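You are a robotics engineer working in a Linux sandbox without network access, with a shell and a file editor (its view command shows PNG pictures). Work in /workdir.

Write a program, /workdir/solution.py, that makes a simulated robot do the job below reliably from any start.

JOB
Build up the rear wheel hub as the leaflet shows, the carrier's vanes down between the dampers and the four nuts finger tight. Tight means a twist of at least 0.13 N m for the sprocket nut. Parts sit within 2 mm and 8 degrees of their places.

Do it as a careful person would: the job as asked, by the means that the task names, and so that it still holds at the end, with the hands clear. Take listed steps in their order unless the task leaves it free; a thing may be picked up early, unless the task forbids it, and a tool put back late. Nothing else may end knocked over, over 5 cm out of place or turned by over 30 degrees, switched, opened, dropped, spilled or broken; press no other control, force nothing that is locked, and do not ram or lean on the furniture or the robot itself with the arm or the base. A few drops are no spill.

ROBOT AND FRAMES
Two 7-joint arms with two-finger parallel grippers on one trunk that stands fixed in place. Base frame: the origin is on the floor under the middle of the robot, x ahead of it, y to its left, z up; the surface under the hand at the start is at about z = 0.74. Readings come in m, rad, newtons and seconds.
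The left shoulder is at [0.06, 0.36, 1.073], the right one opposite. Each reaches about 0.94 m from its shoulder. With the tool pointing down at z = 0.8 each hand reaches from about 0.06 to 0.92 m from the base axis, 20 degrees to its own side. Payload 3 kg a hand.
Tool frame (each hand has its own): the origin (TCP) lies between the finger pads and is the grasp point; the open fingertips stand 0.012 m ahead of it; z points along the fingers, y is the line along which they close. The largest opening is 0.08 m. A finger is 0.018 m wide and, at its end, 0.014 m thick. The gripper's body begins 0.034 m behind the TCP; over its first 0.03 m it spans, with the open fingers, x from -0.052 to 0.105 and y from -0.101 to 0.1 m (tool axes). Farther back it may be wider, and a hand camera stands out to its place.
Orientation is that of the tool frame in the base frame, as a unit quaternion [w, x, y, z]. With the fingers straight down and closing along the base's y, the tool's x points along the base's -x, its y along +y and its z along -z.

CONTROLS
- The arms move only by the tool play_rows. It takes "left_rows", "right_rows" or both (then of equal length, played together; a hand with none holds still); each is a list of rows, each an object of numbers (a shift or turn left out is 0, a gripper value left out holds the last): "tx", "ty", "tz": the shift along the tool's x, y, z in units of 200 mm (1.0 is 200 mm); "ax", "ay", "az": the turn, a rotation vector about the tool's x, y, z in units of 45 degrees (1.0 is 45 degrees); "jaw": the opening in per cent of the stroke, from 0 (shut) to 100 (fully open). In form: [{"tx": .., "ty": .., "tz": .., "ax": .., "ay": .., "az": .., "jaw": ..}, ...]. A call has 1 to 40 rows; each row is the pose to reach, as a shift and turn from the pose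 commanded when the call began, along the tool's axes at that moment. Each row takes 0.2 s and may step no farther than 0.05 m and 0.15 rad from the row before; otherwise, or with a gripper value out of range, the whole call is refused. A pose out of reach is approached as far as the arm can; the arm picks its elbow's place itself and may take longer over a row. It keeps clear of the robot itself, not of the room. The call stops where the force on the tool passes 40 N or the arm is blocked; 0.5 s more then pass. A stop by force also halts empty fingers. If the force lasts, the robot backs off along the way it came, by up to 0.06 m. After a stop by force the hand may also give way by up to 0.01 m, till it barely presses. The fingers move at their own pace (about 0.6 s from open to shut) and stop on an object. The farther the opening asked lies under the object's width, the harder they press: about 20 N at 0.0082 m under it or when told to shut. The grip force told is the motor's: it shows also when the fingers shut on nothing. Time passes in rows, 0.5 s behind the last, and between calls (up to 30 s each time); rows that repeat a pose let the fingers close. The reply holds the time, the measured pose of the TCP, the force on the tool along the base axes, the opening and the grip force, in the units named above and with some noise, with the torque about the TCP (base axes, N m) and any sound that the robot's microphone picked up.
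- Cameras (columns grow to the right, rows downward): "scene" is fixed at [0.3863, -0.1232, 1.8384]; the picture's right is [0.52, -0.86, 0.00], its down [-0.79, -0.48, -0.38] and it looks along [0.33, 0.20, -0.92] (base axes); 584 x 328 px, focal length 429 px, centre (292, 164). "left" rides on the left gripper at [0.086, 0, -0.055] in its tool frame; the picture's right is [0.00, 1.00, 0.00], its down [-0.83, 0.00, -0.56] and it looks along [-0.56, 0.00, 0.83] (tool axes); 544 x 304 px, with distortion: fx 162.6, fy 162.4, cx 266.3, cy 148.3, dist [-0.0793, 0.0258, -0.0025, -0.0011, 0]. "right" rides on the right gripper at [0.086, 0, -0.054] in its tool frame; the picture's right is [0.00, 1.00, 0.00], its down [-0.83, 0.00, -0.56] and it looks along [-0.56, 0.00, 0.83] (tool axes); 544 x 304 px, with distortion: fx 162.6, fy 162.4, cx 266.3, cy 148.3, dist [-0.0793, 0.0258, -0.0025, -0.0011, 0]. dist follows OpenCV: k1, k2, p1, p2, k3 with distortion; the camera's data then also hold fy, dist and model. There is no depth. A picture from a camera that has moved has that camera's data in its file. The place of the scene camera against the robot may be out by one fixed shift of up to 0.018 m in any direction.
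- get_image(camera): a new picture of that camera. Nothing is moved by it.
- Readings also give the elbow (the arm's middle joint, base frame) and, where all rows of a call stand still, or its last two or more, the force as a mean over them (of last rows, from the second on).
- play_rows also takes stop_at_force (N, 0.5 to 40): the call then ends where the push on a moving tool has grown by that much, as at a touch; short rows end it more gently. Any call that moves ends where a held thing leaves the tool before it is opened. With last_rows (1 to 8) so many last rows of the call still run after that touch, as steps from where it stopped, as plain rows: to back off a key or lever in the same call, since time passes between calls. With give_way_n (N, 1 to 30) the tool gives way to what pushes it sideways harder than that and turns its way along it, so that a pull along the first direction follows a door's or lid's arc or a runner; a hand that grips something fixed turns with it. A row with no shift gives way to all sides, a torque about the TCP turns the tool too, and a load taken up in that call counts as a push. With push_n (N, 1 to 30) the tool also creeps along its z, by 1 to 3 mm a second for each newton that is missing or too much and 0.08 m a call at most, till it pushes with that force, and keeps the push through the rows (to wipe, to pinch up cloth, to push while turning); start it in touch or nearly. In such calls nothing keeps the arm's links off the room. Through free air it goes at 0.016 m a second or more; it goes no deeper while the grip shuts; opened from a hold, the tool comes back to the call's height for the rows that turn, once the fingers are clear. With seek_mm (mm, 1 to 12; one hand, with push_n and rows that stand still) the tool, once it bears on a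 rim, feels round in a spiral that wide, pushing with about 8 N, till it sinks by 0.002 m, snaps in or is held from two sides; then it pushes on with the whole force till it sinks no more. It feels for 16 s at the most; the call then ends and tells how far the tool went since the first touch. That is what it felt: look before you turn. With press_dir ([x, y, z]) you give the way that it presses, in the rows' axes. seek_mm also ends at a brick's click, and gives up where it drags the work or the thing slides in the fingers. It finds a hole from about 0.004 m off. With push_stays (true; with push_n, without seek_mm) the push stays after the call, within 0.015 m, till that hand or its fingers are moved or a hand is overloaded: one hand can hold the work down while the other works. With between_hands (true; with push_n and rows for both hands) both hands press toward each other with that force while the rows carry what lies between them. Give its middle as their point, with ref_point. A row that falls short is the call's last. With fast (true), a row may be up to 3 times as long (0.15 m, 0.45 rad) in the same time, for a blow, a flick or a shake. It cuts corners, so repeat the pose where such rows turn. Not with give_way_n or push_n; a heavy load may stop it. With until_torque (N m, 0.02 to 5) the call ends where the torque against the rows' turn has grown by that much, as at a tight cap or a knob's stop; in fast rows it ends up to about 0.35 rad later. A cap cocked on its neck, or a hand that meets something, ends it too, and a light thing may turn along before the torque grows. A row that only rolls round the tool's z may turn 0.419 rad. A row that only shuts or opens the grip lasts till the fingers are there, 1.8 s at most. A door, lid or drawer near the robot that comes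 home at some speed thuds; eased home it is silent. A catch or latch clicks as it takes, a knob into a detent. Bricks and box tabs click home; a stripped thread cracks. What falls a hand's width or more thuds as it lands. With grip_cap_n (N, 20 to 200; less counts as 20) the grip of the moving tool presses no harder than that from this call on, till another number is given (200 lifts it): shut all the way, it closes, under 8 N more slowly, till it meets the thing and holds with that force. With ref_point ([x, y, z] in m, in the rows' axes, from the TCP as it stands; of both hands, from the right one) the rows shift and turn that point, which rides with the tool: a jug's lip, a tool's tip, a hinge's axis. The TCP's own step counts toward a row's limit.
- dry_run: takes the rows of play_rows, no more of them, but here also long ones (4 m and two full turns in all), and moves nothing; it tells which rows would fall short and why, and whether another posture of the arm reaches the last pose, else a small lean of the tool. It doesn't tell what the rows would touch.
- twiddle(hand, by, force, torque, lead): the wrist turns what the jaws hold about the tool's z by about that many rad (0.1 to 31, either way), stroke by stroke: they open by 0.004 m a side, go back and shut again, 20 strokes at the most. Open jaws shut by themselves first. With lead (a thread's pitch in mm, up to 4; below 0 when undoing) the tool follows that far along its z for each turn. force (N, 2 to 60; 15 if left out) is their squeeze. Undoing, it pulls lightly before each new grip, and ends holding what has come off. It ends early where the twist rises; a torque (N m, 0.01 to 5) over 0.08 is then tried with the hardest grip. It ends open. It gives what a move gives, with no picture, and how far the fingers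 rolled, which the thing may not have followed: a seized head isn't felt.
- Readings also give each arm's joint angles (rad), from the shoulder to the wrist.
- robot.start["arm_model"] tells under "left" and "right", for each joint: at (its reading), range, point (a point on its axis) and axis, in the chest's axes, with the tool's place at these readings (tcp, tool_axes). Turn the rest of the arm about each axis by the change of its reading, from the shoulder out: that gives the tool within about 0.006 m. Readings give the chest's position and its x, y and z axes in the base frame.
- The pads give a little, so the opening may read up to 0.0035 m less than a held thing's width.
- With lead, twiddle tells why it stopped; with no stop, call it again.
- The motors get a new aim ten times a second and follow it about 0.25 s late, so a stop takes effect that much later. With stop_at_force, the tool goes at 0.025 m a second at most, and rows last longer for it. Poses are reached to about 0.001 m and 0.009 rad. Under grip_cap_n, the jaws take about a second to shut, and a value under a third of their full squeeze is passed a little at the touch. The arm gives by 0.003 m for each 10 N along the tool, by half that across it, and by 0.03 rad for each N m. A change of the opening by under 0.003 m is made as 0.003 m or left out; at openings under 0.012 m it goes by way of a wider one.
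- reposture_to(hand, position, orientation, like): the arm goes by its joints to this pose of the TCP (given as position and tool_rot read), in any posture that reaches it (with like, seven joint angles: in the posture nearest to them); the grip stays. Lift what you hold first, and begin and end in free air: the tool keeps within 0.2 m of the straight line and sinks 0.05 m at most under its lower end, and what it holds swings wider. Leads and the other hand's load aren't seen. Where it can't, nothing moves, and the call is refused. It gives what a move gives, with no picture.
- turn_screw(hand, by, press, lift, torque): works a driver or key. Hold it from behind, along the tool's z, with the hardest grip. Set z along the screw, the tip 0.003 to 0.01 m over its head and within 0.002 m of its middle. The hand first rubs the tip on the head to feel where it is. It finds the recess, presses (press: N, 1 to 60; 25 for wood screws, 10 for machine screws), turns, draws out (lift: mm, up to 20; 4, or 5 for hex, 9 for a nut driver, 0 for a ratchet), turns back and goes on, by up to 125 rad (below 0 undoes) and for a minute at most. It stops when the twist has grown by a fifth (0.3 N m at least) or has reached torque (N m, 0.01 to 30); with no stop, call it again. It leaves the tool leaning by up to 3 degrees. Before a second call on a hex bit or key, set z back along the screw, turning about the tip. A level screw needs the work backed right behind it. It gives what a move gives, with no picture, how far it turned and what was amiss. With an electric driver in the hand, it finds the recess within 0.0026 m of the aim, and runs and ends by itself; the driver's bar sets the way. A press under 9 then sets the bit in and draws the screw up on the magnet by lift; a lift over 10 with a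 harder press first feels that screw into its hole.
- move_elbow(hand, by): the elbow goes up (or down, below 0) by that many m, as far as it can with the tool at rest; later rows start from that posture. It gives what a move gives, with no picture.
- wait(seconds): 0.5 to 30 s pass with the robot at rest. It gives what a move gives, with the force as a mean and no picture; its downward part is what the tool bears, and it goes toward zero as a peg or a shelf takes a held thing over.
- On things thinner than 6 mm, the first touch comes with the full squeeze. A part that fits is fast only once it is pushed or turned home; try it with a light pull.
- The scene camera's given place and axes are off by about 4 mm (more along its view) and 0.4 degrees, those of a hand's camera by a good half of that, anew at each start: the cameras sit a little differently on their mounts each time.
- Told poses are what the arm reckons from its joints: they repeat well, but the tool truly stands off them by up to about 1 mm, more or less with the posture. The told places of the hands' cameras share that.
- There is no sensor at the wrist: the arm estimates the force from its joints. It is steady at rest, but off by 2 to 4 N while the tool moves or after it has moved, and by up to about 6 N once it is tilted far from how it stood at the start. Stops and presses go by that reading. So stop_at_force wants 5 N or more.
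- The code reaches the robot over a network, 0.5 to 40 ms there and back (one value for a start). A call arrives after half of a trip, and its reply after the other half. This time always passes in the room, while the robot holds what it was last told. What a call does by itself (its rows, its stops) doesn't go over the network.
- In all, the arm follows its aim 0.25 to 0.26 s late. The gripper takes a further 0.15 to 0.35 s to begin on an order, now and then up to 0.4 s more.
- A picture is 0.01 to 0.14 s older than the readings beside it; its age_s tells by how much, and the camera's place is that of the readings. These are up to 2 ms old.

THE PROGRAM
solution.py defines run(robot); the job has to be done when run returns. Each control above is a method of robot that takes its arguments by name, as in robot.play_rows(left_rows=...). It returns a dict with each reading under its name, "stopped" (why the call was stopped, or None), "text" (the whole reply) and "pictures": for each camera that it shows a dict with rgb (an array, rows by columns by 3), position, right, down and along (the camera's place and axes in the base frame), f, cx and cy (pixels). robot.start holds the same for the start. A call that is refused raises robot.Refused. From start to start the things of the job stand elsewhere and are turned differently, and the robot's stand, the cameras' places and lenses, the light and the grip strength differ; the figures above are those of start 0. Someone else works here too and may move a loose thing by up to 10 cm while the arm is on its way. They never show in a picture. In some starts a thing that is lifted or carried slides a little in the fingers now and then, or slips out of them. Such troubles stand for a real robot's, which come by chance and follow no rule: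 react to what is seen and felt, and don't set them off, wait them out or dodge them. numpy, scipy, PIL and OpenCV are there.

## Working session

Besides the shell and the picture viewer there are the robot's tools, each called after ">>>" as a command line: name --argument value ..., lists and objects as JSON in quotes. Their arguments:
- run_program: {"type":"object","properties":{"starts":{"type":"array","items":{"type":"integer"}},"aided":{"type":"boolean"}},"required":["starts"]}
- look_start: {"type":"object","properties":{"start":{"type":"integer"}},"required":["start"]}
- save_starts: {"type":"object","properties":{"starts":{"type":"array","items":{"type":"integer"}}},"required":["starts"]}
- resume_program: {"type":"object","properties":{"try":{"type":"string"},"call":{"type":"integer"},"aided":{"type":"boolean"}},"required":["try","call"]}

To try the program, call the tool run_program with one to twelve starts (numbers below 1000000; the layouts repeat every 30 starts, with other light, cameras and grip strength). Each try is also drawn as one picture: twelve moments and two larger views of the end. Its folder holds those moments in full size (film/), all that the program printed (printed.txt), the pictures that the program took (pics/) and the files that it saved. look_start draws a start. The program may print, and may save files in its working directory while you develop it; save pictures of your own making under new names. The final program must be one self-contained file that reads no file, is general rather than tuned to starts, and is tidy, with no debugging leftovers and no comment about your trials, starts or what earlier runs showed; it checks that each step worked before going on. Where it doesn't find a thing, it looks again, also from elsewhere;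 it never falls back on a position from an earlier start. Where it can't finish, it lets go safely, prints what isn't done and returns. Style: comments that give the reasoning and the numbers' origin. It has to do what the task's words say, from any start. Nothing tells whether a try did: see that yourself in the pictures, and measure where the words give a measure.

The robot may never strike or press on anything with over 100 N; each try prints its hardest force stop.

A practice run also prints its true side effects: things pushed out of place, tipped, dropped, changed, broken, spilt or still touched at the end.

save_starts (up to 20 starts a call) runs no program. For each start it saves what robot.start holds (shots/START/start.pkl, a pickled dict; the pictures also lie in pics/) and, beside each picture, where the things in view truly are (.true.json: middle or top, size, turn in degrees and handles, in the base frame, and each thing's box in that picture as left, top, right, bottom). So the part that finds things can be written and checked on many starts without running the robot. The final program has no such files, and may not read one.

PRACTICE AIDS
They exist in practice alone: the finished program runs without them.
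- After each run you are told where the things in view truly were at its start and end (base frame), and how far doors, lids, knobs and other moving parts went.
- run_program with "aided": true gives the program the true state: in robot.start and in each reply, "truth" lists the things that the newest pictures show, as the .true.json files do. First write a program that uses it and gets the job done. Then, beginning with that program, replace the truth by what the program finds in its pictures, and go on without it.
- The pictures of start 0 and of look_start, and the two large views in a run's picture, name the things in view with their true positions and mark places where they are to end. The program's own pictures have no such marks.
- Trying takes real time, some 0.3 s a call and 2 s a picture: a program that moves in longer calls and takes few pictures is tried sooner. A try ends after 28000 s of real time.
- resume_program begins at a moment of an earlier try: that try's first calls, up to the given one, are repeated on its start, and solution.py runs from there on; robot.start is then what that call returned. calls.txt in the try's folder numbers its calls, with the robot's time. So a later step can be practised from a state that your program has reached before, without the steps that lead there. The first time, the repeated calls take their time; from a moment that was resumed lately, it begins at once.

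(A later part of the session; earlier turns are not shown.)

>>> run_program --starts '[74,75,76,77,78,79]'

```text
start 74: the program ran to its end; ended at 1384 s after 830 calls; force stops 0; side effects: none; picture: runs/049_start74/film.png
truly, at the start (base frame, m): rear wheel hub middle [0.829, -0.039, 0.803], turned -91.0 degrees; wheel bearing middle [0.673, -0.39, 0.751], turned -140.0 degrees; rubber damper middle [0.627, 0.347, 0.756], turned 0.0 degrees; rubber damper middle [0.627, 0.279, 0.756], turned -6.0 degrees; rubber damper middle [0.627, 0.211, 0.756], turned 7.0 degrees; rubber damper middle [0.627, 0.143, 0.756], turned -2.0 degrees; rubber damper middle [0.695, 0.347, 0.756], turned 0.0 degrees; rubber damper middle [0.695, 0.279, 0.756], turned -6.0 degrees; rubber damper middle [0.694, 0.201, 0.756], turned -129.0 degrees; rubber damper middle [0.695, 0.143, 0.756], turned -2.0 degrees; sprocket carrier middle [0.656, -0.236, 0.767], turned -90.0 degrees; gold sprocket middle [0.786, -0.367, 0.767], turned -90.0 degrees; steel washer middle [0.825, 0.335, 0.753], turned -90.0 degrees; steel washer middle [0.825, 0.275, 0.753], turned -90.0 degrees; steel washer middle [0.825, 0.215, 0.753], turned -90.0 degrees; steel washer middle [0.825, 0.155, 0.753], turned -90.0 degrees
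truly, at the end (base frame, m): rear wheel hub middle [0.646, -0.043, 0.803], turned -92.0 degrees; rubber damper middle [0.629, -0.084, 0.804], turned -114.0 degrees; rubber damper middle [0.604, -0.058, 0.804], turned -159.0 degrees; rubber damper middle [0.662, -0.085, 0.804], turned -69.0 degrees; sprocket carrier middle [0.646, -0.043, 0.823], turned -92.0 degrees; gold sprocket middle [0.647, -0.044, 0.827], turned -3.0 degrees; steel washer middle [0.701, -0.046, 0.831], turned -123.0 degrees; steel washer middle [0.649, 0.01, 0.831], turned -123.0 degrees; steel washer middle [0.593, -0.041, 0.831], turned -91.0 degrees; steel washer middle [0.645, -0.097, 0.831], turned -108.0 degrees; blue axle collar middle [0.646, -0.043, 0.851], turned -86.0 degrees; sprocket nut middle [0.7, -0.045, 0.838], turned -112.0 degrees; sprocket nut middle [0.644, -0.097, 0.838], turned 37.0 degrees; sprocket nut middle [0.649, 0.011, 0.838], turned -81.0 degrees; sprocket nut middle [0.593, -0.041, 0.838], turned -109.0 degrees; beige sprocket tray middle [0.73, -0.31, 0.755], turned -90.0 degrees
Trying again to fit a nut: the grip on the nut is 0.0 wide
Trying again to fit a nut: the nut is not where it was
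Trying again to fit a nut: the fingers met something by the nut
Trying again to fit a nut: the fingers met something by the nut
The hub is built up and the nuts are tight.
real 1471 s, sim 1384 s, 830 calls, 115 looks

start 75: the program ran to its end; ended at 6254 s after 2134 calls; force stops 0; side effects: none; picture: runs/049_start75/film.png
truly, at the start (base frame, m): rear wheel hub middle [0.837, -0.084, 0.803], turned -90.0 degrees; wheel bearing middle [0.614, -0.447, 0.751], turned 88.0 degrees; rubber damper middle [0.627, 0.297, 0.756], turned 0.0 degrees; rubber damper middle [0.627, 0.229, 0.756], turned -6.0 degrees; rubber damper middle [0.627, 0.161, 0.756], turned 7.0 degrees; rubber damper middle [0.627, 0.093, 0.756], turned -2.0 degrees; rubber damper middle [0.695, 0.297, 0.756], turned 0.0 degrees; rubber damper middle [0.695, 0.229, 0.756], turned -6.0 degrees; rubber damper middle [0.695, 0.161, 0.756], turned 7.0 degrees; rubber damper middle [0.695, 0.093, 0.756], turned -2.0 degrees; sprocket carrier middle [0.656, -0.286, 0.767], turned -90.0 degrees; gold sprocket middle [0.786, -0.417, 0.767], turned -90.0 degrees; steel washer middle [0.825, 0.285, 0.753], turned -90.0 degrees; steel washer middle [0.825, 0.225, 0.753], turned -90.0 degrees; steel washer middle [0.825, 0.165, 0.753], turned -90.0 degrees; steel washer middle [0.825, 0.105, 0.753], turned -90.0 degrees
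truly, at the end (base frame, m): rear wheel hub middle [0.646, -0.087, 0.803], turned -90.0 degrees; rubber damper middle [0.663, -0.046, 0.804], turned 67.0 degrees; rubber damper middle [0.629, -0.128, 0.804], turned -113.0 degrees; rubber damper middle [0.605, -0.104, 0.804], turned -158.0 degrees; rubber damper middle [0.663, -0.128, 0.804], turned -68.0 degrees; sprocket carrier middle [0.646, -0.087, 0.823], turned -89.0 degrees; gold sprocket middle [0.647, -0.087, 0.827], turned 1.0 degrees; steel washer middle [0.709, -0.094, 0.84], turned 174.0 degrees; steel washer middle [0.825, 0.225, 0.753], turned -90.0 degrees; steel washer middle [0.825, 0.165, 0.753], turned -90.0 degrees; steel washer middle [0.825, 0.105, 0.753], turned -90.0 degrees; blue axle collar middle [0.817, -0.278, 0.751], turned -84.0 degrees; sprocket nut middle [0.763, 0.285, 0.749], turned -90.0 degrees; sprocket nut middle [0.763, 0.225, 0.749], turned -90.0 degrees; sprocket nut middle [0.763, 0.165, 0.749], turned -90.0 degrees; sprocket nut middle [0.763, 0.105, 0.749], turned -90.0 degrees
Trying again to fit a damper: stopped in row 2 (left hand): the held thing left the tool; the commanded pose is now the measured one
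Trying again to fit a damper: the grip on the damper is 0.0 wide
Trying again to fit a damper: the damper is not where it was
Trying again to fit a washer: stopped in row 3 (left hand): the held thing left the tool; the commanded pose is now the measured one
Trying again to fit a washer: the fingers met something by the washer
Trying again to fit a washer: the grip on the washer is 0.0 wide
Trying again to fit a washer: the fingers met something by the washer
Trying again to fit a washer: the grip on the washer is 0.0 wide
Trying again to fit a washer: the grip on the washer is 0.0 wide
Trying again to fit a washer: the grip on the washer is 0.0 wide
Trying again to fit a washer: the grip on the washer is 0.0 wide
Trying again to fit a washer: the grip on the washer is 0.0 wide
Trying again to fit a washer: the grip on the washer is 0.0 wide
Trying again to fit a washer: the grip on the washer is 0.0 wide
Trying again to fit a washer: the grip on the washer is 0.0 wide
Trying again to fit a washer: the grip on the washer is 0.0 wide
Trying again to fit a washer: the fingers met something by the washer
Trying again to fit a washer: the grip on the washer is 0.0 wide
Trying again to fit a washer: the grip on the washer is 0.0 wide
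Trying again to fit a washer: the grip on the washer is 3.8 wide
Trying again to fit a washer: the grip on the washer is 0.0 wide
Trying again to fit a washer: the grip on the washer is 0.0 wide
Trying again to fit a washer: the grip on the washer is 8.6 wide
Trying again to fit a washer: the fingers met something by the washer
Trying again to fit a washer: the grip on the washer is 0.0 wide
Trying again to fit a washer: the fingers met something by the washer
Stopped: the washer is not to be found
Not fitted: 4 x washer, 4 x nut, 1 x collar
real 7292 s, sim 6254 s, 2134 calls, 589 looks

start 76: the program ran to its end; ended at 1345 s after 806 calls; force stops 0; side effects: none; picture: runs/049_start76/film.png
truly, at the start (base frame, m): rear wheel hub middle [0.832, -0.077, 0.803], turned -97.0 degrees; wheel bearing middle [0.64, -0.44, 0.751], turned -90.0 degrees; rubber damper middle [0.618, 0.305, 0.756], turned -2.0 degrees; rubber damper middle [0.638, 0.217, 0.756], turned -3.0 degrees; rubber damper middle [0.642, 0.149, 0.756], turned 10.0 degrees; rubber damper middle [0.646, 0.082, 0.756], turned 1.0 degrees; rubber damper middle [0.702, 0.289, 0.756], turned 3.0 degrees; rubber damper middle [0.706, 0.221, 0.756], turned -3.0 degrees; rubber damper middle [0.71, 0.153, 0.756], turned 10.0 degrees; rubber damper middle [0.714, 0.086, 0.756], turned 1.0 degrees; sprocket carrier middle [0.656, -0.286, 0.767], turned -90.0 degrees; gold sprocket middle [0.786, -0.417, 0.767], turned -90.0 degrees; steel washer middle [0.832, 0.285, 0.753], turned -87.0 degrees; steel washer middle [0.836, 0.225, 0.753], turned -87.0 degrees; steel washer middle [0.839, 0.165, 0.753], turned -87.0 degrees; steel washer middle [0.843, 0.105, 0.753], turned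 -87.0 degrees
truly, at the end (base frame, m): rear wheel hub middle [0.644, -0.078, 0.803], turned -98.0 degrees; rubber damper middle [0.655, -0.121, 0.804], turned -75.0 degrees; rubber damper middle [0.622, -0.117, 0.804], turned -120.0 degrees; sprocket carrier middle [0.644, -0.078, 0.823], turned -99.0 degrees; gold sprocket middle [0.645, -0.078, 0.827], turned -9.0 degrees; steel washer middle [0.698, -0.086, 0.831], turned -125.0 degrees; steel washer middle [0.652, -0.024, 0.831], turned -104.0 degrees; steel washer middle [0.591, -0.07, 0.831], turned -104.0 degrees; steel washer middle [0.636, -0.13, 0.831], turned -109.0 degrees; blue axle collar middle [0.644, -0.078, 0.851], turned -90.0 degrees; sprocket nut middle [0.697, -0.086, 0.838], turned -126.0 degrees; sprocket nut middle [0.652, -0.024, 0.838], turned -95.0 degrees; sprocket nut middle [0.636, -0.131, 0.838], turned -96.0 degrees; sprocket nut middle [0.591, -0.07, 0.838], turned -4.0 degrees; beige sprocket tray middle [0.73, -0.36, 0.755], turned -90.0 degrees; green damper tray middle [0.738, 0.189, 0.747], turned -87.0 degrees
Trying again to fit a damper: the damper is not where it was
The hub is built up and the nuts are tight.
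real 1460 s, sim 1345 s, 806 calls, 106 looks

start 77: the program ran to its end; ended at 1715 s after 948 calls; force stops 38, the hardest at 51 N; side effects: none; picture: runs/049_start77/film.png
truly, at the start (base frame, m): rear wheel hub middle [0.83, -0.02, 0.803], turned -94.0 degrees; wheel bearing middle [0.669, -0.395, 0.751], turned 14.0 degrees; rubber damper middle [0.643, 0.362, 0.756], turned -122.0 degrees; rubber damper middle [0.627, 0.279, 0.756], turned -6.0 degrees; rubber damper middle [0.627, 0.211, 0.756], turned 7.0 degrees; rubber damper middle [0.643, 0.126, 0.756], turned 130.0 degrees; rubber damper middle [0.695, 0.347, 0.756], turned 0.0 degrees; rubber damper middle [0.695, 0.279, 0.756], turned -6.0 degrees; rubber damper middle [0.677, 0.218, 0.756], turned 14.0 degrees; rubber damper middle [0.695, 0.143, 0.756], turned -2.0 degrees; sprocket carrier middle [0.656, -0.236, 0.767], turned -90.0 degrees; gold sprocket middle [0.786, -0.367, 0.767], turned -90.0 degrees; steel washer middle [0.825, 0.335, 0.753], turned -90.0 degrees; steel washer middle [0.825, 0.275, 0.753], turned -90.0 degrees; steel washer middle [0.825, 0.215, 0.753], turned -90.0 degrees; steel washer middle [0.825, 0.155, 0.753], turned -90.0 degrees
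truly, at the end (base frame, m): rear wheel hub middle [0.648, 0.059, 0.803], turned -52.0 degrees; rubber damper middle [0.625, 0.02, 0.804], turned -120.0 degrees; rubber damper middle [0.66, 0.016, 0.804], turned -74.0 degrees; sprocket carrier middle [0.648, 0.059, 0.823], turned -53.0 degrees; gold sprocket middle [0.648, 0.06, 0.827], turned 37.0 degrees; steel washer middle [0.691, 0.091, 0.831], turned -83.0 degrees; steel washer middle [0.616, 0.102, 0.831], turned -76.0 degrees; steel washer middle [0.605, 0.026, 0.831], turned -59.0 degrees; steel washer middle [0.68, 0.016, 0.831], turned -67.0 degrees; blue axle collar middle [0.82, -0.21, 0.751], turned -90.0 degrees; sprocket nut middle [0.762, 0.387, 0.749], turned -98.0 degrees; sprocket nut middle [0.753, 0.329, 0.749], turned -100.0 degrees; sprocket nut middle [0.743, 0.271, 0.749], turned -99.0 degrees; sprocket nut middle [0.691, 0.091, 0.838], turned -79.0 degrees; green damper tray middle [0.71, 0.31, 0.747], turned -100.0 degrees; beige sprocket tray middle [0.73, -0.31, 0.755], turned -90.0 degrees
t hand): the force on the tool passed its limit at 40 N (the readings are from after the stop); the commanded pose is now the measured one
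Trying again to fit a nut: stopped in row 18 (left hand): the force on the tool passed its limit at 40 N (the readings are from after the stop); the commanded pose is now the measured one
Trying again to fit a nut: stopped in row 18 (left hand): the force on the tool passed its limit at 40 N (the readings are from after the stop); the commanded pose is now the measured one
Trying again to fit a nut: stopped in row 18 (left hand): the force on the tool passed its limit at 40 N (the readings are from after the stop); the commanded pose is now the measured one
Trying again to fit a nut: stopped in row 18 (left hand): the force on the tool passed its limit at 40 N (the readings are from after the stop); the commanded pose is now the measured one
Trying again to fit a nut: stopped in row 18 (left hand): the force on the tool passed its limit at 40 N (the readings are from after the stop); the commanded pose is now the measured one
Trying again to fit a nut: stopped in row 18 (left hand): the force on the tool passed its limit at 40 N (the readings are from after the stop); the commanded pose is now the measured one
Trying again to fit a nut: stopped in row 18 (left hand): the force on the tool passed its limit at 40 N (the readings are from after the stop); the commanded pose is now the measured one
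Trying again to fit a nut: stopped in row 18 (left hand): the force on the tool passed its limit at 51 N (the readings are from after the stop); the commanded pose is now the measured one
Trying again to fit a nut: stopped in row 18 (left hand): the force on the tool passed its limit at 40 N (the readings are from after the stop); the commanded pose is now the measured one
Trying again to fit a nut: stopped in row 7 (left hand): the force on the tool passed its limit at 40 N (the readings are from after the stop); the commanded pose is now the measured one
Trying again to fit a nut: stopped in row 6 (left hand): the force on the tool passed its limit at 40 N (the readings are from after the stop); the commanded pose is now the measured one
Trying again to fit a nut: stopped in row 18 (left hand): the force on the tool passed its limit at 44 N (the readings are from after the stop); the commanded pose is now the measured one
Stopped: could not fit a nut
Not fitted: 4 x nut, 1 x collar
real 1773 s, sim 1715 s, 948 calls, 168 looks

start 78: the program ran to its end; ended at 1452 s after 857 calls; force stops 2, the hardest at 40 N; side effects: none; picture: runs/049_start78/film.png
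truly, at the start (base frame, m): rear wheel hub middle [0.841, -0.033, 0.803], turned -90.0 degrees; wheel bearing middle [0.641, -0.347, 0.751], turned 57.0 degrees; rubber damper middle [0.641, 0.352, 0.756], turned -3.0 degrees; rubber damper middle [0.638, 0.284, 0.756], turned -9.0 degrees; rubber damper middle [0.635, 0.216, 0.756], turned 4.0 degrees; rubber damper middle [0.632, 0.149, 0.756], turned -5.0 degrees; rubber damper middle [0.709, 0.349, 0.756], turned -3.0 degrees; rubber damper middle [0.706, 0.281, 0.756], turned -9.0 degrees; rubber damper middle [0.703, 0.213, 0.756], turned 4.0 degrees; rubber damper middle [0.7, 0.145, 0.756], turned -5.0 degrees; sprocket carrier middle [0.656, -0.236, 0.767], turned -90.0 degrees; gold sprocket middle [0.786, -0.367, 0.767], turned -90.0 degrees; steel washer middle [0.838, 0.331, 0.753], turned -93.0 degrees; steel washer middle [0.835, 0.271, 0.753], turned -93.0 degrees; steel washer middle [0.833, 0.211, 0.753], turned -93.0 degrees; steel washer middle [0.83, 0.152, 0.753], turned -93.0 degrees
truly, at the end (base frame, m): rear wheel hub middle [0.645, -0.039, 0.803], turned -90.0 degrees; rubber damper middle [0.661, -0.081, 0.804], turned -68.0 degrees; rubber damper middle [0.604, -0.055, 0.804], turned -158.0 degrees; rubber damper middle [0.628, -0.08, 0.804], turned -113.0 degrees; sprocket carrier middle [0.645, -0.039, 0.823], turned -91.0 degrees; gold sprocket middle [0.645, -0.038, 0.827], turned -1.0 degrees; steel washer middle [0.699, -0.04, 0.831], turned -141.0 degrees; steel washer middle [0.646, 0.015, 0.831], turned -125.0 degrees; steel washer middle [0.591, -0.038, 0.831], turned -108.0 degrees; steel washer middle [0.644, -0.093, 0.831], turned -92.0 degrees; blue axle collar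 middle [0.645, -0.039, 0.851], turned -72.0 degrees; sprocket nut middle [0.699, -0.04, 0.838], turned -101.0 degrees; sprocket nut middle [0.646, 0.015, 0.838], turned -89.0 degrees; sprocket nut middle [0.591, -0.038, 0.838], turned -121.0 degrees; sprocket nut middle [0.644, -0.093, 0.838], turned -90.0 degrees; beige sprocket tray middle [0.73, -0.31, 0.755], turned -90.0 degrees
Trying again to bring the hub within reach: stopped in row 40 (right hand): the force on the tool passed its limit at 40 N (the readings are from after the stop); the commanded pose is now the measured one
Trying again to bring the hub within reach: stopped in row 7 (right hand): the force on the tool passed its limit at 40 N (the readings are from after the stop); the commanded pose is now the measured one
Trying again to fit a bearing: the fingers met something by the bearing
Trying again to fit a carrier: the carrier is not where it was
Trying again to fit a collar: stopped in row 2 (right hand): the held thing left the tool; the commanded pose is now the measured one
The hub is built up and the nuts are tight.
real 1503 s, sim 1452 s, 857 calls, 126 looks

start 79: the program ran to its end; ended at 1299 s after 783 calls; force stops 0; side effects: none; picture: runs/049_start79/film.png
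truly, at the start (base frame, m): rear wheel hub middle [0.83, 0.02, 0.803], turned -90.0 degrees; wheel bearing middle [0.675, -0.346, 0.751], turned 49.0 degrees; rubber damper middle [0.625, 0.384, 0.756], turned -116.0 degrees; rubber damper middle [0.627, 0.329, 0.756], turned -6.0 degrees; rubber damper middle [0.627, 0.261, 0.756], turned 7.0 degrees; rubber damper middle [0.627, 0.193, 0.756], turned -2.0 degrees; rubber damper middle [0.703, 0.394, 0.756], turned 170.0 degrees; rubber damper middle [0.711, 0.337, 0.756], turned 122.0 degrees; rubber damper middle [0.695, 0.261, 0.756], turned 7.0 degrees; rubber damper middle [0.695, 0.193, 0.756], turned -2.0 degrees; sprocket carrier middle [0.656, -0.186, 0.767], turned -90.0 degrees; gold sprocket middle [0.786, -0.317, 0.767], turned -90.0 degrees; steel washer middle [0.825, 0.385, 0.753], turned -90.0 degrees; steel washer middle [0.825, 0.325, 0.753], turned -90.0 degrees; steel washer middle [0.825, 0.265, 0.753], turned -90.0 degrees; steel washer middle [0.825, 0.205, 0.753], turned -90.0 degrees
truly, at the end (base frame, m): rear wheel hub middle [0.643, 0.023, 0.803], turned -90.0 degrees; rubber damper middle [0.659, -0.018, 0.804], turned -67.0 degrees; rubber damper middle [0.626, -0.019, 0.804], turned -112.0 degrees; rubber damper middle [0.601, 0.006, 0.804], turned -157.0 degrees; sprocket carrier middle [0.643, 0.023, 0.823], turned -91.0 degrees; gold sprocket middle [0.643, 0.024, 0.827], turned -91.0 degrees; steel washer middle [0.697, 0.023, 0.831], turned -121.0 degrees; steel washer middle [0.643, 0.077, 0.831], turned -120.0 degrees; steel washer middle [0.589, 0.024, 0.831], turned -121.0 degrees; steel washer middle [0.642, -0.031, 0.831], turned -100.0 degrees; blue axle collar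 middle [0.643, 0.023, 0.851], turned -127.0 degrees; sprocket nut middle [0.644, 0.077, 0.838], turned -86.0 degrees; sprocket nut middle [0.589, 0.024, 0.838], turned -115.0 degrees; sprocket nut middle [0.642, -0.031, 0.838], turned -86.0 degrees; sprocket nut middle [0.697, 0.022, 0.838], turned -116.0 degrees; green damper tray middle [0.725, 0.295, 0.747], turned -90.0 degrees
Trying again to fit a damper: the damper is not where it was
The hub is built up and the nuts are tight.
real 1437 s, sim 1299 s, 783 calls, 106 looks
```

```bash
cd /workdir; d=runs/049_start77; n=$(grep -n '== fit nut' $d/trace.txt | head -1 | cut -d: -f1); sed -n "$n,\$p" $d/trace.txt | cut -c1-210 | head -135
```

```text
== fit nut [54.  0. 37.] call 405 real 746 loose hub0 bea0 dam0 car0 spr0 was2 nut4 col1
  l c406 t723.9 n2 [637.2 -76.4 902.9] y-35.2 err [-1.1  0.1  0.2] F [-1.6  0.4  0. ] op 13.6/0   
  l c407 t727.4 n15 [802.2 156.4 805.1] y1.4 err [-1.   1.   1.1] F [-0.7  0.4 -0.5] op 80.0/0   
 look 83 take call 408
   fit#397 nut examine [83] [762.78 154.59 756.43] yaw -0.28 lean [-0.02 -0.01] q 0.95
   fit#398 nut examine [83] [763.77 154.53 754.13] yaw -0.02 lean [ 0.01 -0.01] q 0.92
  l c409 t729.6 n4 [762.3 154.3 785.7] y-0.3 err [-0.5 -0.3  0.8] F [-0.7  1.   1.3] op 32.4/0   
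 look 84 take call 410
   fit#399 nut examine [83, 84] [762.99 154.42 755.87] yaw 0.09 lean [-0.03 -0.  ] q 0.94
   fit#400 nut examine [83, 84] [763.29 154.4  755.43] yaw 0.22 lean [-0.03 -0.01] q 0.94
  l c411 t732.4 n10 [763.2 154.6 759.1] y0.1 err [ 0.2  0.2 -0.3] F [-2.4  0.7 -0.7] op 32.4/0 {'stop_at_force': 7}  
   lower -> -0.27
  l c412 t733.5 n1 [763.2 154.6 759. ] y0.1 err [ 0.1  0.1 -0.3] F [-1.3  0.2 -1.4] op 16.4/28   
 look 85 take call 413
   fit#401 nut see_load [85] [0.24 0.21 0.34] yaw -0.00 lean [-0.13 -0.32] q 1.00
  l c414 t734.5 n2 [762.8 154.7 779.5] y0.1 err [-0.3  0.2  0.2] F [-0.8  1.   0. ] op 16.4/28   
  l c415 t738.1 n14 [695.7 -28.7 867. ] y-5.0 err [ 0.  -0.5 -0.7] F [-0.6  1.2  1.3] op 16.4/28   
 look 86 sight call 416
   fit#402 nut see_load [86] [-0.   -0.    0.02] yaw 0.00 lean [-0.05 -0.32] q 0.84
   fit#403 sprocket see_hub [86] [642.08 -22.97 830.13] yaw 85.83 lean [-0.21  0.09] q 0.91
  l c417 t739.3 n2 [696.  -26.7 862.9] y-4.2 err [-0.1  0.5  0.2] F [-1.   0.5  0.8] op 16.4/28   
  l c418 t740.1 n1 [696.4 -27.4 862.4] y-4.2 err [ 0.3  0.  -0.1] F [-0.6 -0.7 -0.1] op 16.4/28   
  l c419 t740.8 n1 [696.4 -27.5 862.6] y-4.2 err [ 0.6 -0.3 -0.2] F [-0.5 -0.7  0. ] op 16.4/27   
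  l c420 t741.5 n1 [695.9 -26.7 862.6] y-4.2 err [ 0.4  0.1 -0.3] F [-1.1 -0.9 -0.7] op 16.4/27   
  l c421 t743.0 n5 [696.1 -27.  860.6] y-4.2 err [0.  0.2 4.2] F [-1.7  1.2  1.7] op 16.4/28 {'stop_at_force': 7} stopped in row 5 (left hand): the force on the tool changed by as much as was asked; the command
  l c422 t744.1 n3 [696.5 -27.3 860.3] y-4.2 err [ 0.4 -0.1  3.9] F [-2.5  1.7  5.5] op 16.4/28 {'stop_at_force': 7}  
   lower -> 3.93
  l c423 t745.3 n3 [696.4 -27.1 864.7] y-4.2 err [ 0.3  0.1 -3. ] F [-1.9  1.6 -0.1] op 16.4/28   
 look 87 sight call 424
   fit#404 nut see_load [87] [-0.    0.   -0.02] yaw 0.00 lean [0.03 0.06] q 0.95
   fit#405 sprocket see_hub [87] [641.94 -22.96 830.22] yaw 85.72 lean [-0.25 -0.11] q 0.91
  l c425 t746.6 n2 [695.  -26.9 861.3] y-4.2 err [-0.2  0.2 -1.4] F [0.2 1.3 0.5] op 16.4/28   
  l c426 t747.3 n1 [694.9 -27.  862.3] y-4.2 err [-0.5  0.2 -1.3] F [-0.1  0.9 -0.6] op 16.4/28   
  l c427 t748.9 n5 [694.8 -27.6 856.5] y-4.2 err [-0.4 -0.5  0.1] F [-0.6 -1.1  1. ] op 16.4/28 {'stop_at_force': 7}  
   lower -> 0.11
  l c428 t749.8 n2 [694.9 -27.6 856.4] y-4.2 err [-1.  -0.4  0.8] F [-3.5 -0.5  3.7] op 16.4/28   
  l c429 t751.9 n8 [695.3 -28.  855.9] y175.8 err [-0.6 -0.8  1.1] F [-5.   0.5  5.7] op 16.4/27   
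  l c430 t753.5 n1 [695.3 -28.  855.9] y175.9 err [-0.6 -0.8  1.1] F [-1.7  0.6  1.4] op 24.4/0   
  l c431 t755.7 n8 [695.8 -26.9 853.4] y-3.7 err [-0.1  0.3 -1.4] F [-1.5  1.1  1.6] op 24.4/0   
  l c432 t756.4 n1 [695.3 -27.4 856.3] y-4.0 err [-0.7 -0.4 -0.1] F [-1.1  2.6  0.4] op 24.4/0   
  l c433 t757.6 n1 [695.4 -27.7 856.2] y-4.4 err [-0.6 -0.7 -0.2] F [-2.4 -0.5  1.3] op 16.4/28   
  l c434 t759.7 n8 [694.2 -27.2 855.5] y175.4 err [-1.8 -0.2 -0.1] F [-9.7  1.   1.3] op 16.4/28   
  l c435 t761.7 n1 [694.1 -27.2 855.6] y175.4 err [-1.9 -0.2  0. ] F [-2.1  0.5  0.1] op 24.4/0   
  l c436 t763.8 n8 [695.6 -26.8 855.1] y-4.0 err [-0.4  0.2 -0.5] F [-1.9 -0.5 -1.9] op 24.4/0   
  l c437 t764.6 n1 [695.6 -27.  855. ] y-4.4 err [-0.4 -0.  -0.6] F [-2.3  0.  -2.2] op 24.4/0   
  l c438 t765.7 n1 [695.4 -27.2 855. ] y-4.4 err [-0.6 -0.2 -0.6] F [-2.5 -1.  -2.3] op 16.4/28   
  l c439 t767.8 n8 [694.4 -27.2 854.5] y175.2 err [-1.6 -0.2 -0.4] F [-6.6  0.1  0.3] op 16.4/28   
  l c440 t769.4 n1 [694.4 -27.2 854.5] y175.1 err [-1.6 -0.2 -0.4] F [-1.9  1.  -0.2] op 24.4/0   
  l c441 t771.6 n8 [695.5 -27.3 854.4] y-4.4 err [-0.5 -0.3 -0.4] F [-0.3  0.3  0.4] op 24.4/0   
  l c442 t772.3 n1 [696.2 -26.5 854.6] y-4.5 err [ 0.2  0.5 -0.2] F [-0.6 -0.9  0.9] op 24.4/0   
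  l c443 t773.5 n1 [695.5 -27.7 854.3] y-4.5 err [-0.5 -0.7 -0.6] F [-1.3 -2.4  0.4] op 16.4/28   
  l c444 t775.6 n8 [694.1 -27.4 853.5] y175.4 err [-1.9 -0.4 -0.6] F [-7.8  1.9  0.4] op 16.4/29   
  l c445 t777.6 n1 [694.  -27.3 853.5] y175.4 err [-2.  -0.3 -0.6] F [-1.2  2.4 -0.3] op 24.4/0   
  l c446 t779.9 n8 [695.8 -27.6 853.7] y-4.2 err [-0.2 -0.6 -0.4] F [-0.5  1.5  0.8] op 24.4/0   
  l c447 t780.6 n1 [696.1 -27.1 853.6] y-4.2 err [ 0.1 -0.1 -0.5] F [-0.2  1.1  0.7] op 24.4/0   
  l c448 t781.8 n1 [696.1 -27.3 855. ] y-4.4 err [ 0.1 -0.3  0.9] F [-0.5  1.   2.7] op 16.4/28   
  l c449 t783.9 n8 [693.8 -27.2 854. ] y175.6 err [-2.2 -0.2  0.6] F [-6.3  2.   3.3] op 16.4/28   
  l c450 t785.4 n1 [693.6 -27.2 854.1] y175.8 err [-2.4 -0.2  0.8] F [ 1.2  1.3 -0.1] op 24.4/0   
  l c451 t787.6 n8 [696.9 -26.4 853.5] y-4.0 err [0.9 0.6 0.1] F [0.1 0.1 1.3] op 24.4/0   
  l c452 t788.3 n1 [695.7 -27.3 853.3] y-4.6 err [-0.3 -0.3 -0.1] F [-0.9  0.2  1.9] op 24.4/0   
  l c453 t789.4 n1 [695.3 -27.6 853.3] y-4.6 err [-0.7 -0.6 -0.1] F [-2.9 -0.9  1.1] op 16.4/28   
  l c454 t792.0 n8 [695.  -27.1 852.8] y175.4 err [-1.  -0.1  0.2] F [-2.5 -0.7  0.8] op 16.4/28   
  l c455 t793.1 n1 [696.  -26.6 852.6] y175.4 err [0.  0.4 0. ] F [-1.7  0.3 -0.4] op 24.4/0   
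  l c456 t795.2 n8 [695.9 -26.8 852. ] y-4.2 err [-0.1  0.2 -0.6] F [-0.9  0.3  1.3] op 24.4/0   
  l c457 t796.0 n1 [696.  -26.7 852.2] y-4.8 err [ 0.   0.3 -0.4] F [-1.2  0.4  1.8] op 24.4/0   
  l c458 t797.1 n1 [695.7 -27.4 852.2] y-4.7 err [-0.3 -0.4 -0.4] F [-1.1 -1.6  1.6] op 16.4/28   
  l c459 t799.2 n8 [694.3 -27.4 851.5] y175.1 err [-1.7 -0.4 -0.4] F [-8.   1.6  2.7] op 16.4/28   
  l c460 t801.5 n1 [694.1 -27.4 851.5] y174.8 err [-1.9 -0.4 -0.4] F [-1.2 -0.1  1.5] op 24.4/0   
  l c461 t803.6 n8 [696.2 -26.9 851.7] y-4.1 err [ 0.2  0.1 -0.1] F [-1.9  0.1 -0.5] op 24.4/0   
  l c462 t804.4 n1 [695.6 -26.9 852. ] y-4.7 err [-0.4  0.1  0.1] F [-1.3 -0.1  0.2] op 24.4/0   
  l c463 t805.5 n1 [695.6 -27.2 852.1] y-4.7 err [-0.4 -0.2  0.2] F [-1.8 -0.9  0.1] op 16.4/28   
  l c464 t807.6 n8 [694.3 -27.3 851.3] y175.3 err [-1.7 -0.3  0.2] F [-4.1  1.3  0.1] op 16.4/28   
  l c465 t808.8 n1 [695.6 -27.5 851.2] y175.3 err [-0.4 -0.5  0.1] F [-1.1  1.7  0.1] op 24.4/0   
  l c466 t810.9 n8 [696.1 -27.  851.1] y-4.4 err [ 0.1 -0.   0. ] F [-0.2  2.1  0.5] op 24.4/0   
  l c467 t811.6 n1 [695.5 -27.  850.8] y-4.6 err [-0.5 -0.  -0.3] F [-1.   2.6  0. ] op 24.4/0   
  l c468 t812.8 n1 [695.4 -27.3 850.8] y-4.6 err [-0.6 -0.3 -0.3] F [-1.3  1.3  0.2] op 16.4/28   
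  l c469 t814.9 n8 [694.3 -27.1 850. ] y175.0 err [-1.7 -0.1 -0.4] F [-3.8  0.2 -0.5] op 16.4/28   
  l c470 t816.3 n1 [695.7 -27.5 849.9] y175.5 err [-0.3 -0.5 -0.5] F [0.  1.5 0.4] op 24.4/0   
  l c471 t818.5 n8 [695.7 -27.1 849.8] y-4.2 err [-0.3 -0.1 -0.6] F [-0.7  2.5  0.4] op 24.4/0   
  l c472 t819.2 n1 [695.5 -27.2 849.9] y-4.8 err [-0.5 -0.2 -0.5] F [-1.1  2.3 -0.2] op 24.4/0   
  l c473 t820.3 n1 [695.5 -27.4 849.9] y-4.8 err [-0.5 -0.4 -0.5] F [-1.   1.4 -0.7] op 16.4/28   
  l c474 t822.2 n7 [694.5 -27.7 849.6] y-155.0 err [-1.5 -0.7 -0.1] F [-6.2  0.3 -0.1] op 16.4/28   
  l c475 t823.2 n2 [694.5 -27.4 849.5] y175.0 err [-1.5 -0.4 -0.1] F [-4.5 -0.7 -0.4] op 16.4/28   
  l c476 t824.6 n1 [695.3 -26.8 849.5] y175.3 err [-0.7  0.2 -0.1] F [-1.3  1.3 -0.4] op 24.4/0   
  l c477 t826.8 n8 [695.7 -27.3 849.9] y-4.4 err [-0.3 -0.3  0.3] F [0.3 0.2 1.8] op 24.4/0   
  l c478 t827.5 n1 [696.  -27.1 849.8] y-4.5 err [ 0.  -0.1  0.2] F [-0.3 -0.2  0.7] op 24.4/0   
  l c479 t828.6 n1 [695.7 -27.5 849.7] y-4.5 err [-0.3 -0.5  0.1] F [-1.5 -0.1 -0.3] op 16.4/28   
  l c480 t830.5 n7 [694.5 -27.6 849.2] y-154.9 err [-1.5 -0.6  0.2] F [-6.4  0.7  0.1] op 16.4/28   
  l c481 t831.5 n2 [694.4 -27.2 849.1] y175.4 err [-1.6 -0.2  0.2] F [-5.3 -0.1  0.7] op 16.4/28   
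  l c482 t833.0 n1 [694.4 -27.2 849.1] y175.3 err [-1.6 -0.2  0.2] F [-0.3  1.2  0.1] op 24.4/0   
  l c483 t835.2 n8 [696.3 -26.3 848.8] y-4.0 err [ 0.3  0.7 -0.1] F [ 0.2  0.8 -0.8] op 24.4/0   
  l c484 t835.9 n1 [696.1 -27.1 849.1] y-4.5 err [ 0.1 -0.1  0.2] F [-1.1  0.   0.8] op 24.4/0   
  l c485 t837.0 n1 [696.  -27.4 849. ] y-4.5 err [ 0.  -0.4  0.1] F [-1.6 -1.   0.8] op 16.4/28   
  l c486 t839.0 n7 [694.1 -27.8 848.2] y-155.1 err [-1.9 -0.8 -0. ] F [-7.3 -0.9  1.5] op 16.4/28   
  l c487 t839.9 n2 [694.1 -27.4 848.1] y175.0 err [-1.9 -0.4 -0. ] F [-8.2  1.2  0.8] op 16.4/28   
  l c488 t841.4 n1 [694.1 -27.3 848.2] y174.8 err [-1.9 -0.3  0.1] F [-0.6  1.4 -1. ] op 24.4/0   
  l c489 t843.6 n8 [695.7 -26.5 847.9] y-3.9 err [-0.3  0.5 -0.2] F [-0.1 -0.8  0. ] op 24.4/0   
  l c490 t844.3 n1 [695.6 -27.4 847.8] y-4.7 err [-0.4 -0.4 -0.3] F [-0.3  0.3  0. ] op 24.4/0   
  l c491 t845.4 n1 [695.5 -27.4 847.7] y-4.7 err [-0.5 -0.4 -0.4] F [ 0.  -0.1  0.4] op 16.4/28   
  l c492 t847.4 n7 [696.4 -27.9 847.9] y-154.8 err [ 0.4 -0.9  0.4] F [-0.2  0.3  0.8] op 17.2/28   
  l c493 t848.4 n2 [695.6 -28.7 848.1] y175.3 err [-0.4 -1.7  0.7] F [-1.3 -0.1  1.7] op 18.6/28   
  l c494 t849.5 n1 [696.2 -27.3 847.2] y175.3 err [ 0.2 -0.3 -0.2] F [-0.8  1.1 -0.8] op 24.6/0   
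  l c495 t851.7 n8 [696.3 -26.2 847.6] y-4.2 err [0.3 0.8 0.2] F [-0.9 -0.5  0.7] op 24.8/0   
  l c496 t852.4 n1 [695.8 -28.4 847.9] y-4.8 err [-0.2 -1.4  0. ] F [-2.   1.   0.6] op 24.6/0   
  l c497 t853.5 n1 [695.1 -27.7 847.8] y-4.8 err [-0.9 -0.7 -0.1] F [-2.9 -1.5  0.5] op 18.6/28   
  l c498 t854.6 n8 [694.5 -29.5 847.9] y-34.6 err [-1.5 -2.5  0. ] F [-1.   0.2  0.1] op 17.0/28 {'until_torque': 0.16} stopped in row 3 (left hand): the torque grew by the amount asked; the commanded pose is n
  l c499 t855.5 n1 [694.6 -29.3 847.8] y-34.9 err [ 0.1  0.2 -0.1] F [-0.1  0.9  0.6] op 25.0/0   
  l c500 t856.6 n3 [696.1 -27.  868.2] y-34.9 err [ 0.1 -0.  -0.2] F [-3.   1.1 -1.6] op 25.0/0   
  l c501 t858.2 n4 [696.  -27.1 868.7] y-34.9 err [ 0.  -0.1  0.3] F [-2.1  1.1 -1.5] op 12.0/0   
  l c502 t860.4 n14 [696.5 -27.3 858.6] y-34.9 err [ 0.5 -0.3 14.2] F [-1.1  0.9  1.5] op 12.0/0 {'stop_at_force': 7} stopped in row 8 (left hand): the force on the tool changed by as much as was asked; the com
  l c503 t861.6 n8 [696.5 -27.4 858.6] y-34.9 err [ 0.5 -0.4 14.2] F [-1.7  1.2  1.5] op 12.0/0 {'stop_at_force': 7} stopped in row 3 (left hand): the force on the tool changed by as much as was asked; the comm
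   lower -> 14.20
   feel -> 2.20
  l c504 t863.1 n5 [696.7 -27.3 857.7] y-35.0 err [ 0.2  0.1 -0.1] F [-9.4  5.5 25. ] op 12.0/0 {'push_n': 25}  
  l c505 t864.5 n4 [696.2 -26.7 866.2] y-34.3 err [ 0.2  0.3 -2.2] F [-1.   0.6 -0.6] op 12.0/0   
  l c506 t866.4 n13 [696.  -26.6 858.7] y-34.3 err [ 0.   0.4 14.3] F [-1.1  0.8  2.4] op 12.0/0 {'stop_at_force': 7} stopped in row 7 (left hand): the force on the tool changed by as much as was asked; the com
  l c507 t867.7 n8 [696.3 -26.6 858.7] y-34.3 err [ 0.3  0.4 14.3] F [-1.8  0.2  2.7] op 12.0/0 {'stop_at_force': 7} stopped in row 4 (left hand): the force on the tool changed by as much as was asked; the comm
   lower -> 14.30
   feel -> 2.30
>>> Trying again to fit a nut: the nut is not in its seat
  l c508 t868.7 n1 [696.1 -26.7 858.5] y-34.3 err [-0.2 -0.1  1.1] F [-0.8 -0.5  0.4] op 21.8/0   
  l c509 t869.8 n3 [695.7 -26.8 903.8] y-34.3 err [-0.6 -0.2  1.1] F [-1.3  0.6 -0.4] op 21.8/0   
  l c510 t870.5 n1 [695.3 -26.5 912.2] y-34.3 err [-0.5  0.3 -0.3] F [-1.8  3.  -0.9] op 21.8/0   
  l c511 t875.1 n20 [601.  480.3 949.7] y-0.1 err [ 1.   0.3 -0.3] F [ 0.6  0.5 -0.9] op 80.0/0   
  r c512 t879.2 n18 [696.6 -27.5 882. ] y-62.5 err [ 0.6 -0.5 -0.1] F [-2.7 -1.5  0. ] op 79.6/0   
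 look 88 look_around call 513
  r c514 t880.0 n1 [696.5 -27.7 911. ] y-62.4 err [-0.  -0.3 -0.7] F [-2.1 -0.2 -0.6] op 79.6/0   
  r c515 t883.8 n16 [696.  -26.6 868.9] y27.8 err [ 0.   0.4 -0.1] F [-2.4 -1.7  1.6] op 79.6/0   
 look 89 look_around call 516
  r c517 t884.7 n2 [696.  -26.5 912.1] y27.7 err [0.  0.3 0.4] F [-0.6 -0.8 -0.8] op 79.6/0   
  r c518 t888.3 n15 [696.4 -26.8 881.5] y117.7 err [ 0.4  0.2 -0.6] F [-1.8 -1.1 -0.6] op 79.6/0   
 look 90 look_around call 519
  r c520 t889.1 n1 [696.3 -27.2 911.4] y117.7 err [ 0.1 -0.3 -0.3] F [-1.8 -1.1 -0.8] op 79.6/0   
  r c521 t892.8 n16 [695.9 -27.  869.4] y-152.3 err [-0.1 -0.   0.4] F [-1.7 -0.9  2.7] op 79.6/0   
 look 91 look_around call 522
```

View /workdir/runs/049_start77/film.png

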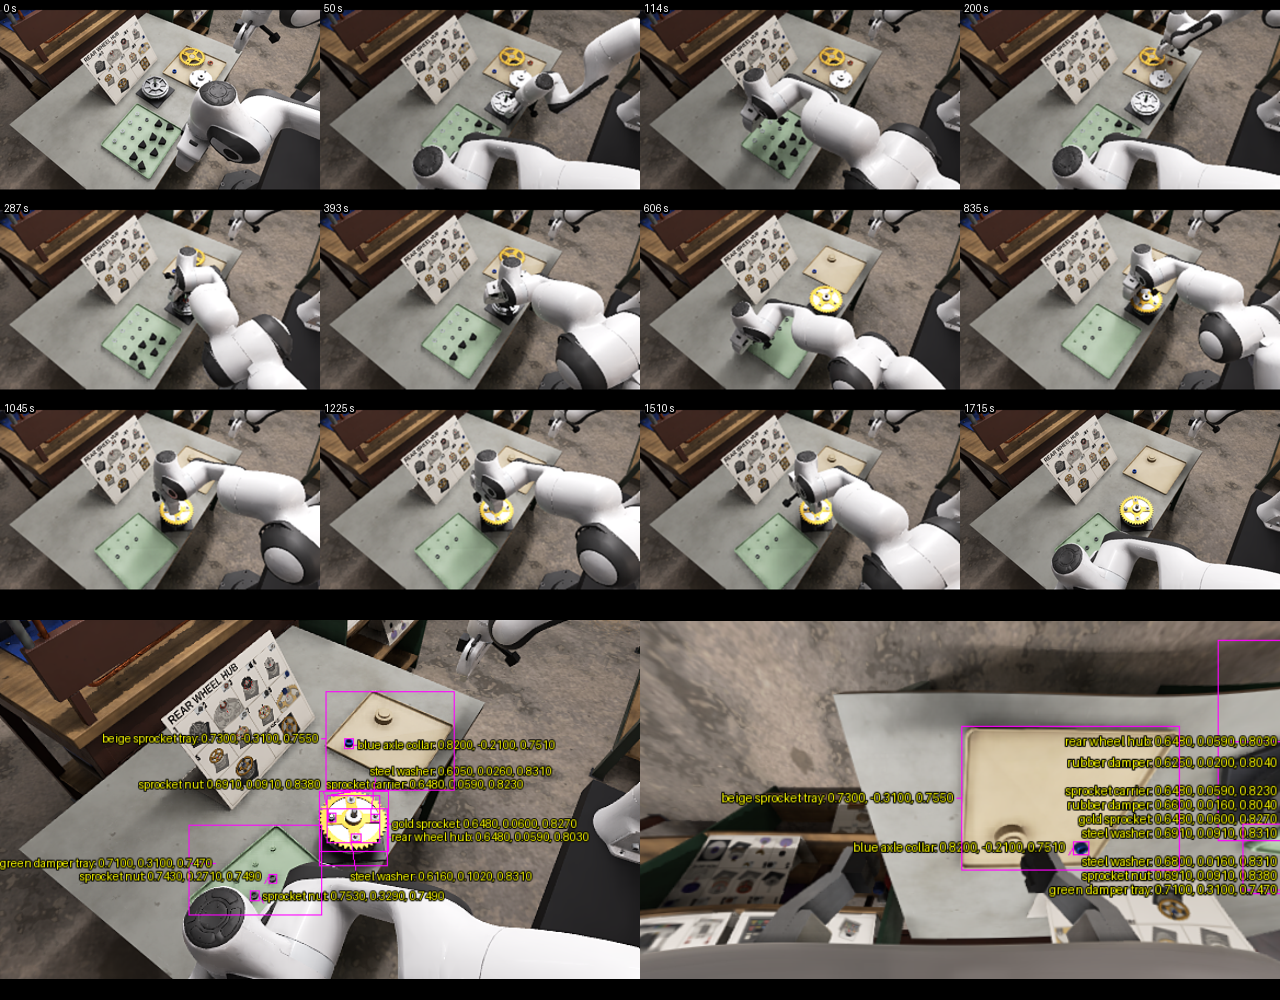

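```bash
cd /workdir; for d in runs/049_start* runs/037_start* runs/026_start* runs/027_start*; do [ -f $d/trace.txt ] || continue; echo -n "$(basename $d): "; awk '/^== fit/{n=substr($3,1,3)} /feel ->/{ if (n!=l) printf " | %s", n; l=n; printf " %.1f",$3 }' $d/trace.txt | cut -c1-230; echo; done | grep -v '^$'
```

```text
049_start74:  11.3 -0.9 | dam -0.2 -0.3 -0.5 -0.5 0.1 -0.2 0.3 0.7 | car 0.3 | spr 0.0 | was 0.6 0.5 0.5 0.7 | nut 0.7 0.2 0.3 0.2 | col 0.3
049_start75:  0.8 -1.2 | dam -0.0 -0.0 0.1 -0.1 -0.2 -0.1 -0.0 -0.2 | car 0.4 | spr 0.2 | was 17.1
049_start76:  -1.5 0.3 | dam -0.1 -0.1 -0.1 0.1 -0.1 0.0 0.0 0.2 | car 0.4 | spr 0.1 | was 0.1 0.3 0.1 0.2 | nut 0.0 0.0 -0.1 0.0 | col 0.1
049_start77:  2.0 -0.2 | dam 0.0 -0.1 0.0 0.3 -0.1 0.0 -0.1 -0.2 | car 0.6 | spr 0.5 | was 0.2 -0.1 0.0 0.3 | nut 2.2 2.3
049_start78:  3.8 -1.0 | dam -0.5 -0.2 -0.2 0.0 -0.2 -0.2 -0.2 -0.3 | car 0.3 | spr 0.1 | was -0.1 -0.1 -0.2 0.1 | nut -0.2 -0.4 -0.2 -0.2 | col 0.2
049_start79:  3.8 -1.4 | dam -0.3 -0.3 -0.2 -0.2 -0.1 -0.1 -0.2 -0.2 | car 0.3 | spr 0.4 | was -0.0 -0.1 0.1 -0.0 | nut -0.2 -0.2 -0.2 -0.2 | col 0.5
037_start61:  6.3 -2.4 | dam 0.0 -0.2 -0.1 -0.1 0.1 0.0 0.0 -0.1 | car 0.2 | spr 0.1 | was 0.2 0.1 0.1 0.1 | nut 0.0 0.1 0.1 -0.2
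037_start62:  2.7 0.8
037_start67:  4.3 -3.5 | dam 0.0 -0.2 0.0 -0.0 0.0 0.2 0.0 -0.1 | car 0.5 | spr 0.0 | was -0.0 0.1 -0.0 -0.0 | nut -0.1 0.2 -0.0 -0.1 | col 0.1
037_start69:  1.7 -1.4 | dam 0.0 -0.2 -0.3
037_start70:  1.5 2.5 | dam 0.2 0.1 -0.1 -0.1 0.0 0.1 -0.1 0.0 | car 0.2 | spr 0.0 | was 0.1 0.4 0.3 0.3 | nut 0.1 0.1 0.3 0.3 | col 0.0
037_start71:  1.1 2.3 | dam -0.2 -0.1 -0.1 -0.2 -0.2 -0.2 0.0 -0.2 | car 1.0 | spr 0.5 | was 0.0 -0.1 -0.2 -0.1 | nut -0.2 -0.3 0.0 -0.2 | col 0.8
037_start72:  -2.2 -6.3 | dam 0.2 0.1 0.0 -0.2 -0.1 0.1 -0.2 0.1 | car 0.3 | spr 0.0 | was 0.1 0.2 0.2 0.3 | nut -0.0 0.2 0.1 0.1 | col 0.2
037_start73:  -6.3 1.1 | dam -0.1 0.0 -0.2 -0.1 -0.2 -0.1 -0.4
026_start36:  2.0 2.9 | dam 0.0 0.0 -0.4 0.2 0.0 0.0 0.0 0.1 | car 0.3 | spr 0.0 | was 0.0 0.2 0.0 0.1 | nut 0.0 0.3 -0.1 0.2 | col 0.1
026_start38:  4.1 -6.3 | dam -0.1 0.1 -0.1 0.1 -0.1 -0.2 -0.1 -0.3 | car 0.3 | spr 0.2 | was 0.0 0.1 0.0 0.3 | nut -0.1 0.0 0.0 -0.3 | col 0.2
026_start50:  2.6 1.3 | dam 0.0 -0.2 -0.2 0.0 -0.1 -0.1 -0.1 -0.1 | car -0.1 | spr -0.2 | was -0.1 -0.1 0.1 -0.0 | nut -0.3 -0.2 -0.0 -0.1 | col 0.0
026_start52:  4.8 -0.5 | dam -0.3 -0.1 -0.2 -0.2 -0.1 0.1 -0.1 -0.1 | car 0.3 | spr 0.2 | was 0.3 -0.0 0.1 -0.0 | nut -0.0 -0.2 -0.2 -0.1 | col 0.1
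027_start34:  0.5 0.6 | dam -0.1 -0.1 0.0 -0.1 0.0 0.1 -0.2 -0.2 | car 0.4 | spr 0.2 | was 0.1 0.2 0.0 0.0 | nut 0.1 -0.1 0.0 0.0 | col 0.0
027_start49:  -0.5 -0.3 | dam 0.1 0.2 0.2 0.3 -0.1 -0.2 0.0 0.0 | car 0.4 | spr 0.1 | was 0.3 0.3 0.1 0.2 | nut 0.3 0.2 0.2 0.3 | col -0.1
027_start54:  3.6 -2.0 | dam 0.2 -0.2 0.2 0.2 0.1 0.1 0.1 -0.0 | car 0.4 | spr 0.3 | was 0.3 0.1 0.2 0.3 | nut 0.5 -0.0 -0.0 0.1 | col 0.2
027_start58:  2.7 -2.8 | dam 0.0 -0.2 0.1 0.0 0.0 0.2 -0.1 -0.1 | car 0.3 | spr 0.0 | was -0.0 0.2 0.2 0.3 | nut 0.1 0.2 0.1 0.0 | col 0.4
027_start59:  6.2 -6.1 | dam -0.3 -0.2 -0.2 -0.4 -0.4 -0.2 0.0 -0.3 | car 0.5 | spr 0.3 | was -0.2 0.2 0.1 -0.0 | nut -0.2 -0.1 -0.3 -0.1 | col 0.2
027_start60:  5.6 -2.7 | dam -0.1 -0.1 -0.3 -0.4 -0.1 0.1 -0.1 -0.1 | car 0.0 | spr 0.0 | was -0.1 0.2 0.1 -0.2 | nut 1.8 -0.2 0.1 -0.4 | col -0.0
027_start63:  4.5 -0.9 | dam 0.0 -0.4 0.2 -0.3 0.0 0.0 -0.1 -0.2 | car 0.0 | spr -0.1 | was 0.3 0.1 0.0 0.1 | nut 0.1 0.0 0.1 0.0 | col -0.2
027_start65:  -7.4 -4.2 | dam 0.1 0.1 0.0 0.2 0.0 0.2 -0.1 0.0 | car 0.3 | spr 0.2 | was 0.1 0.2 0.1 0.2 | nut -0.1 0.1 0.1 0.1 | col 0.2
```

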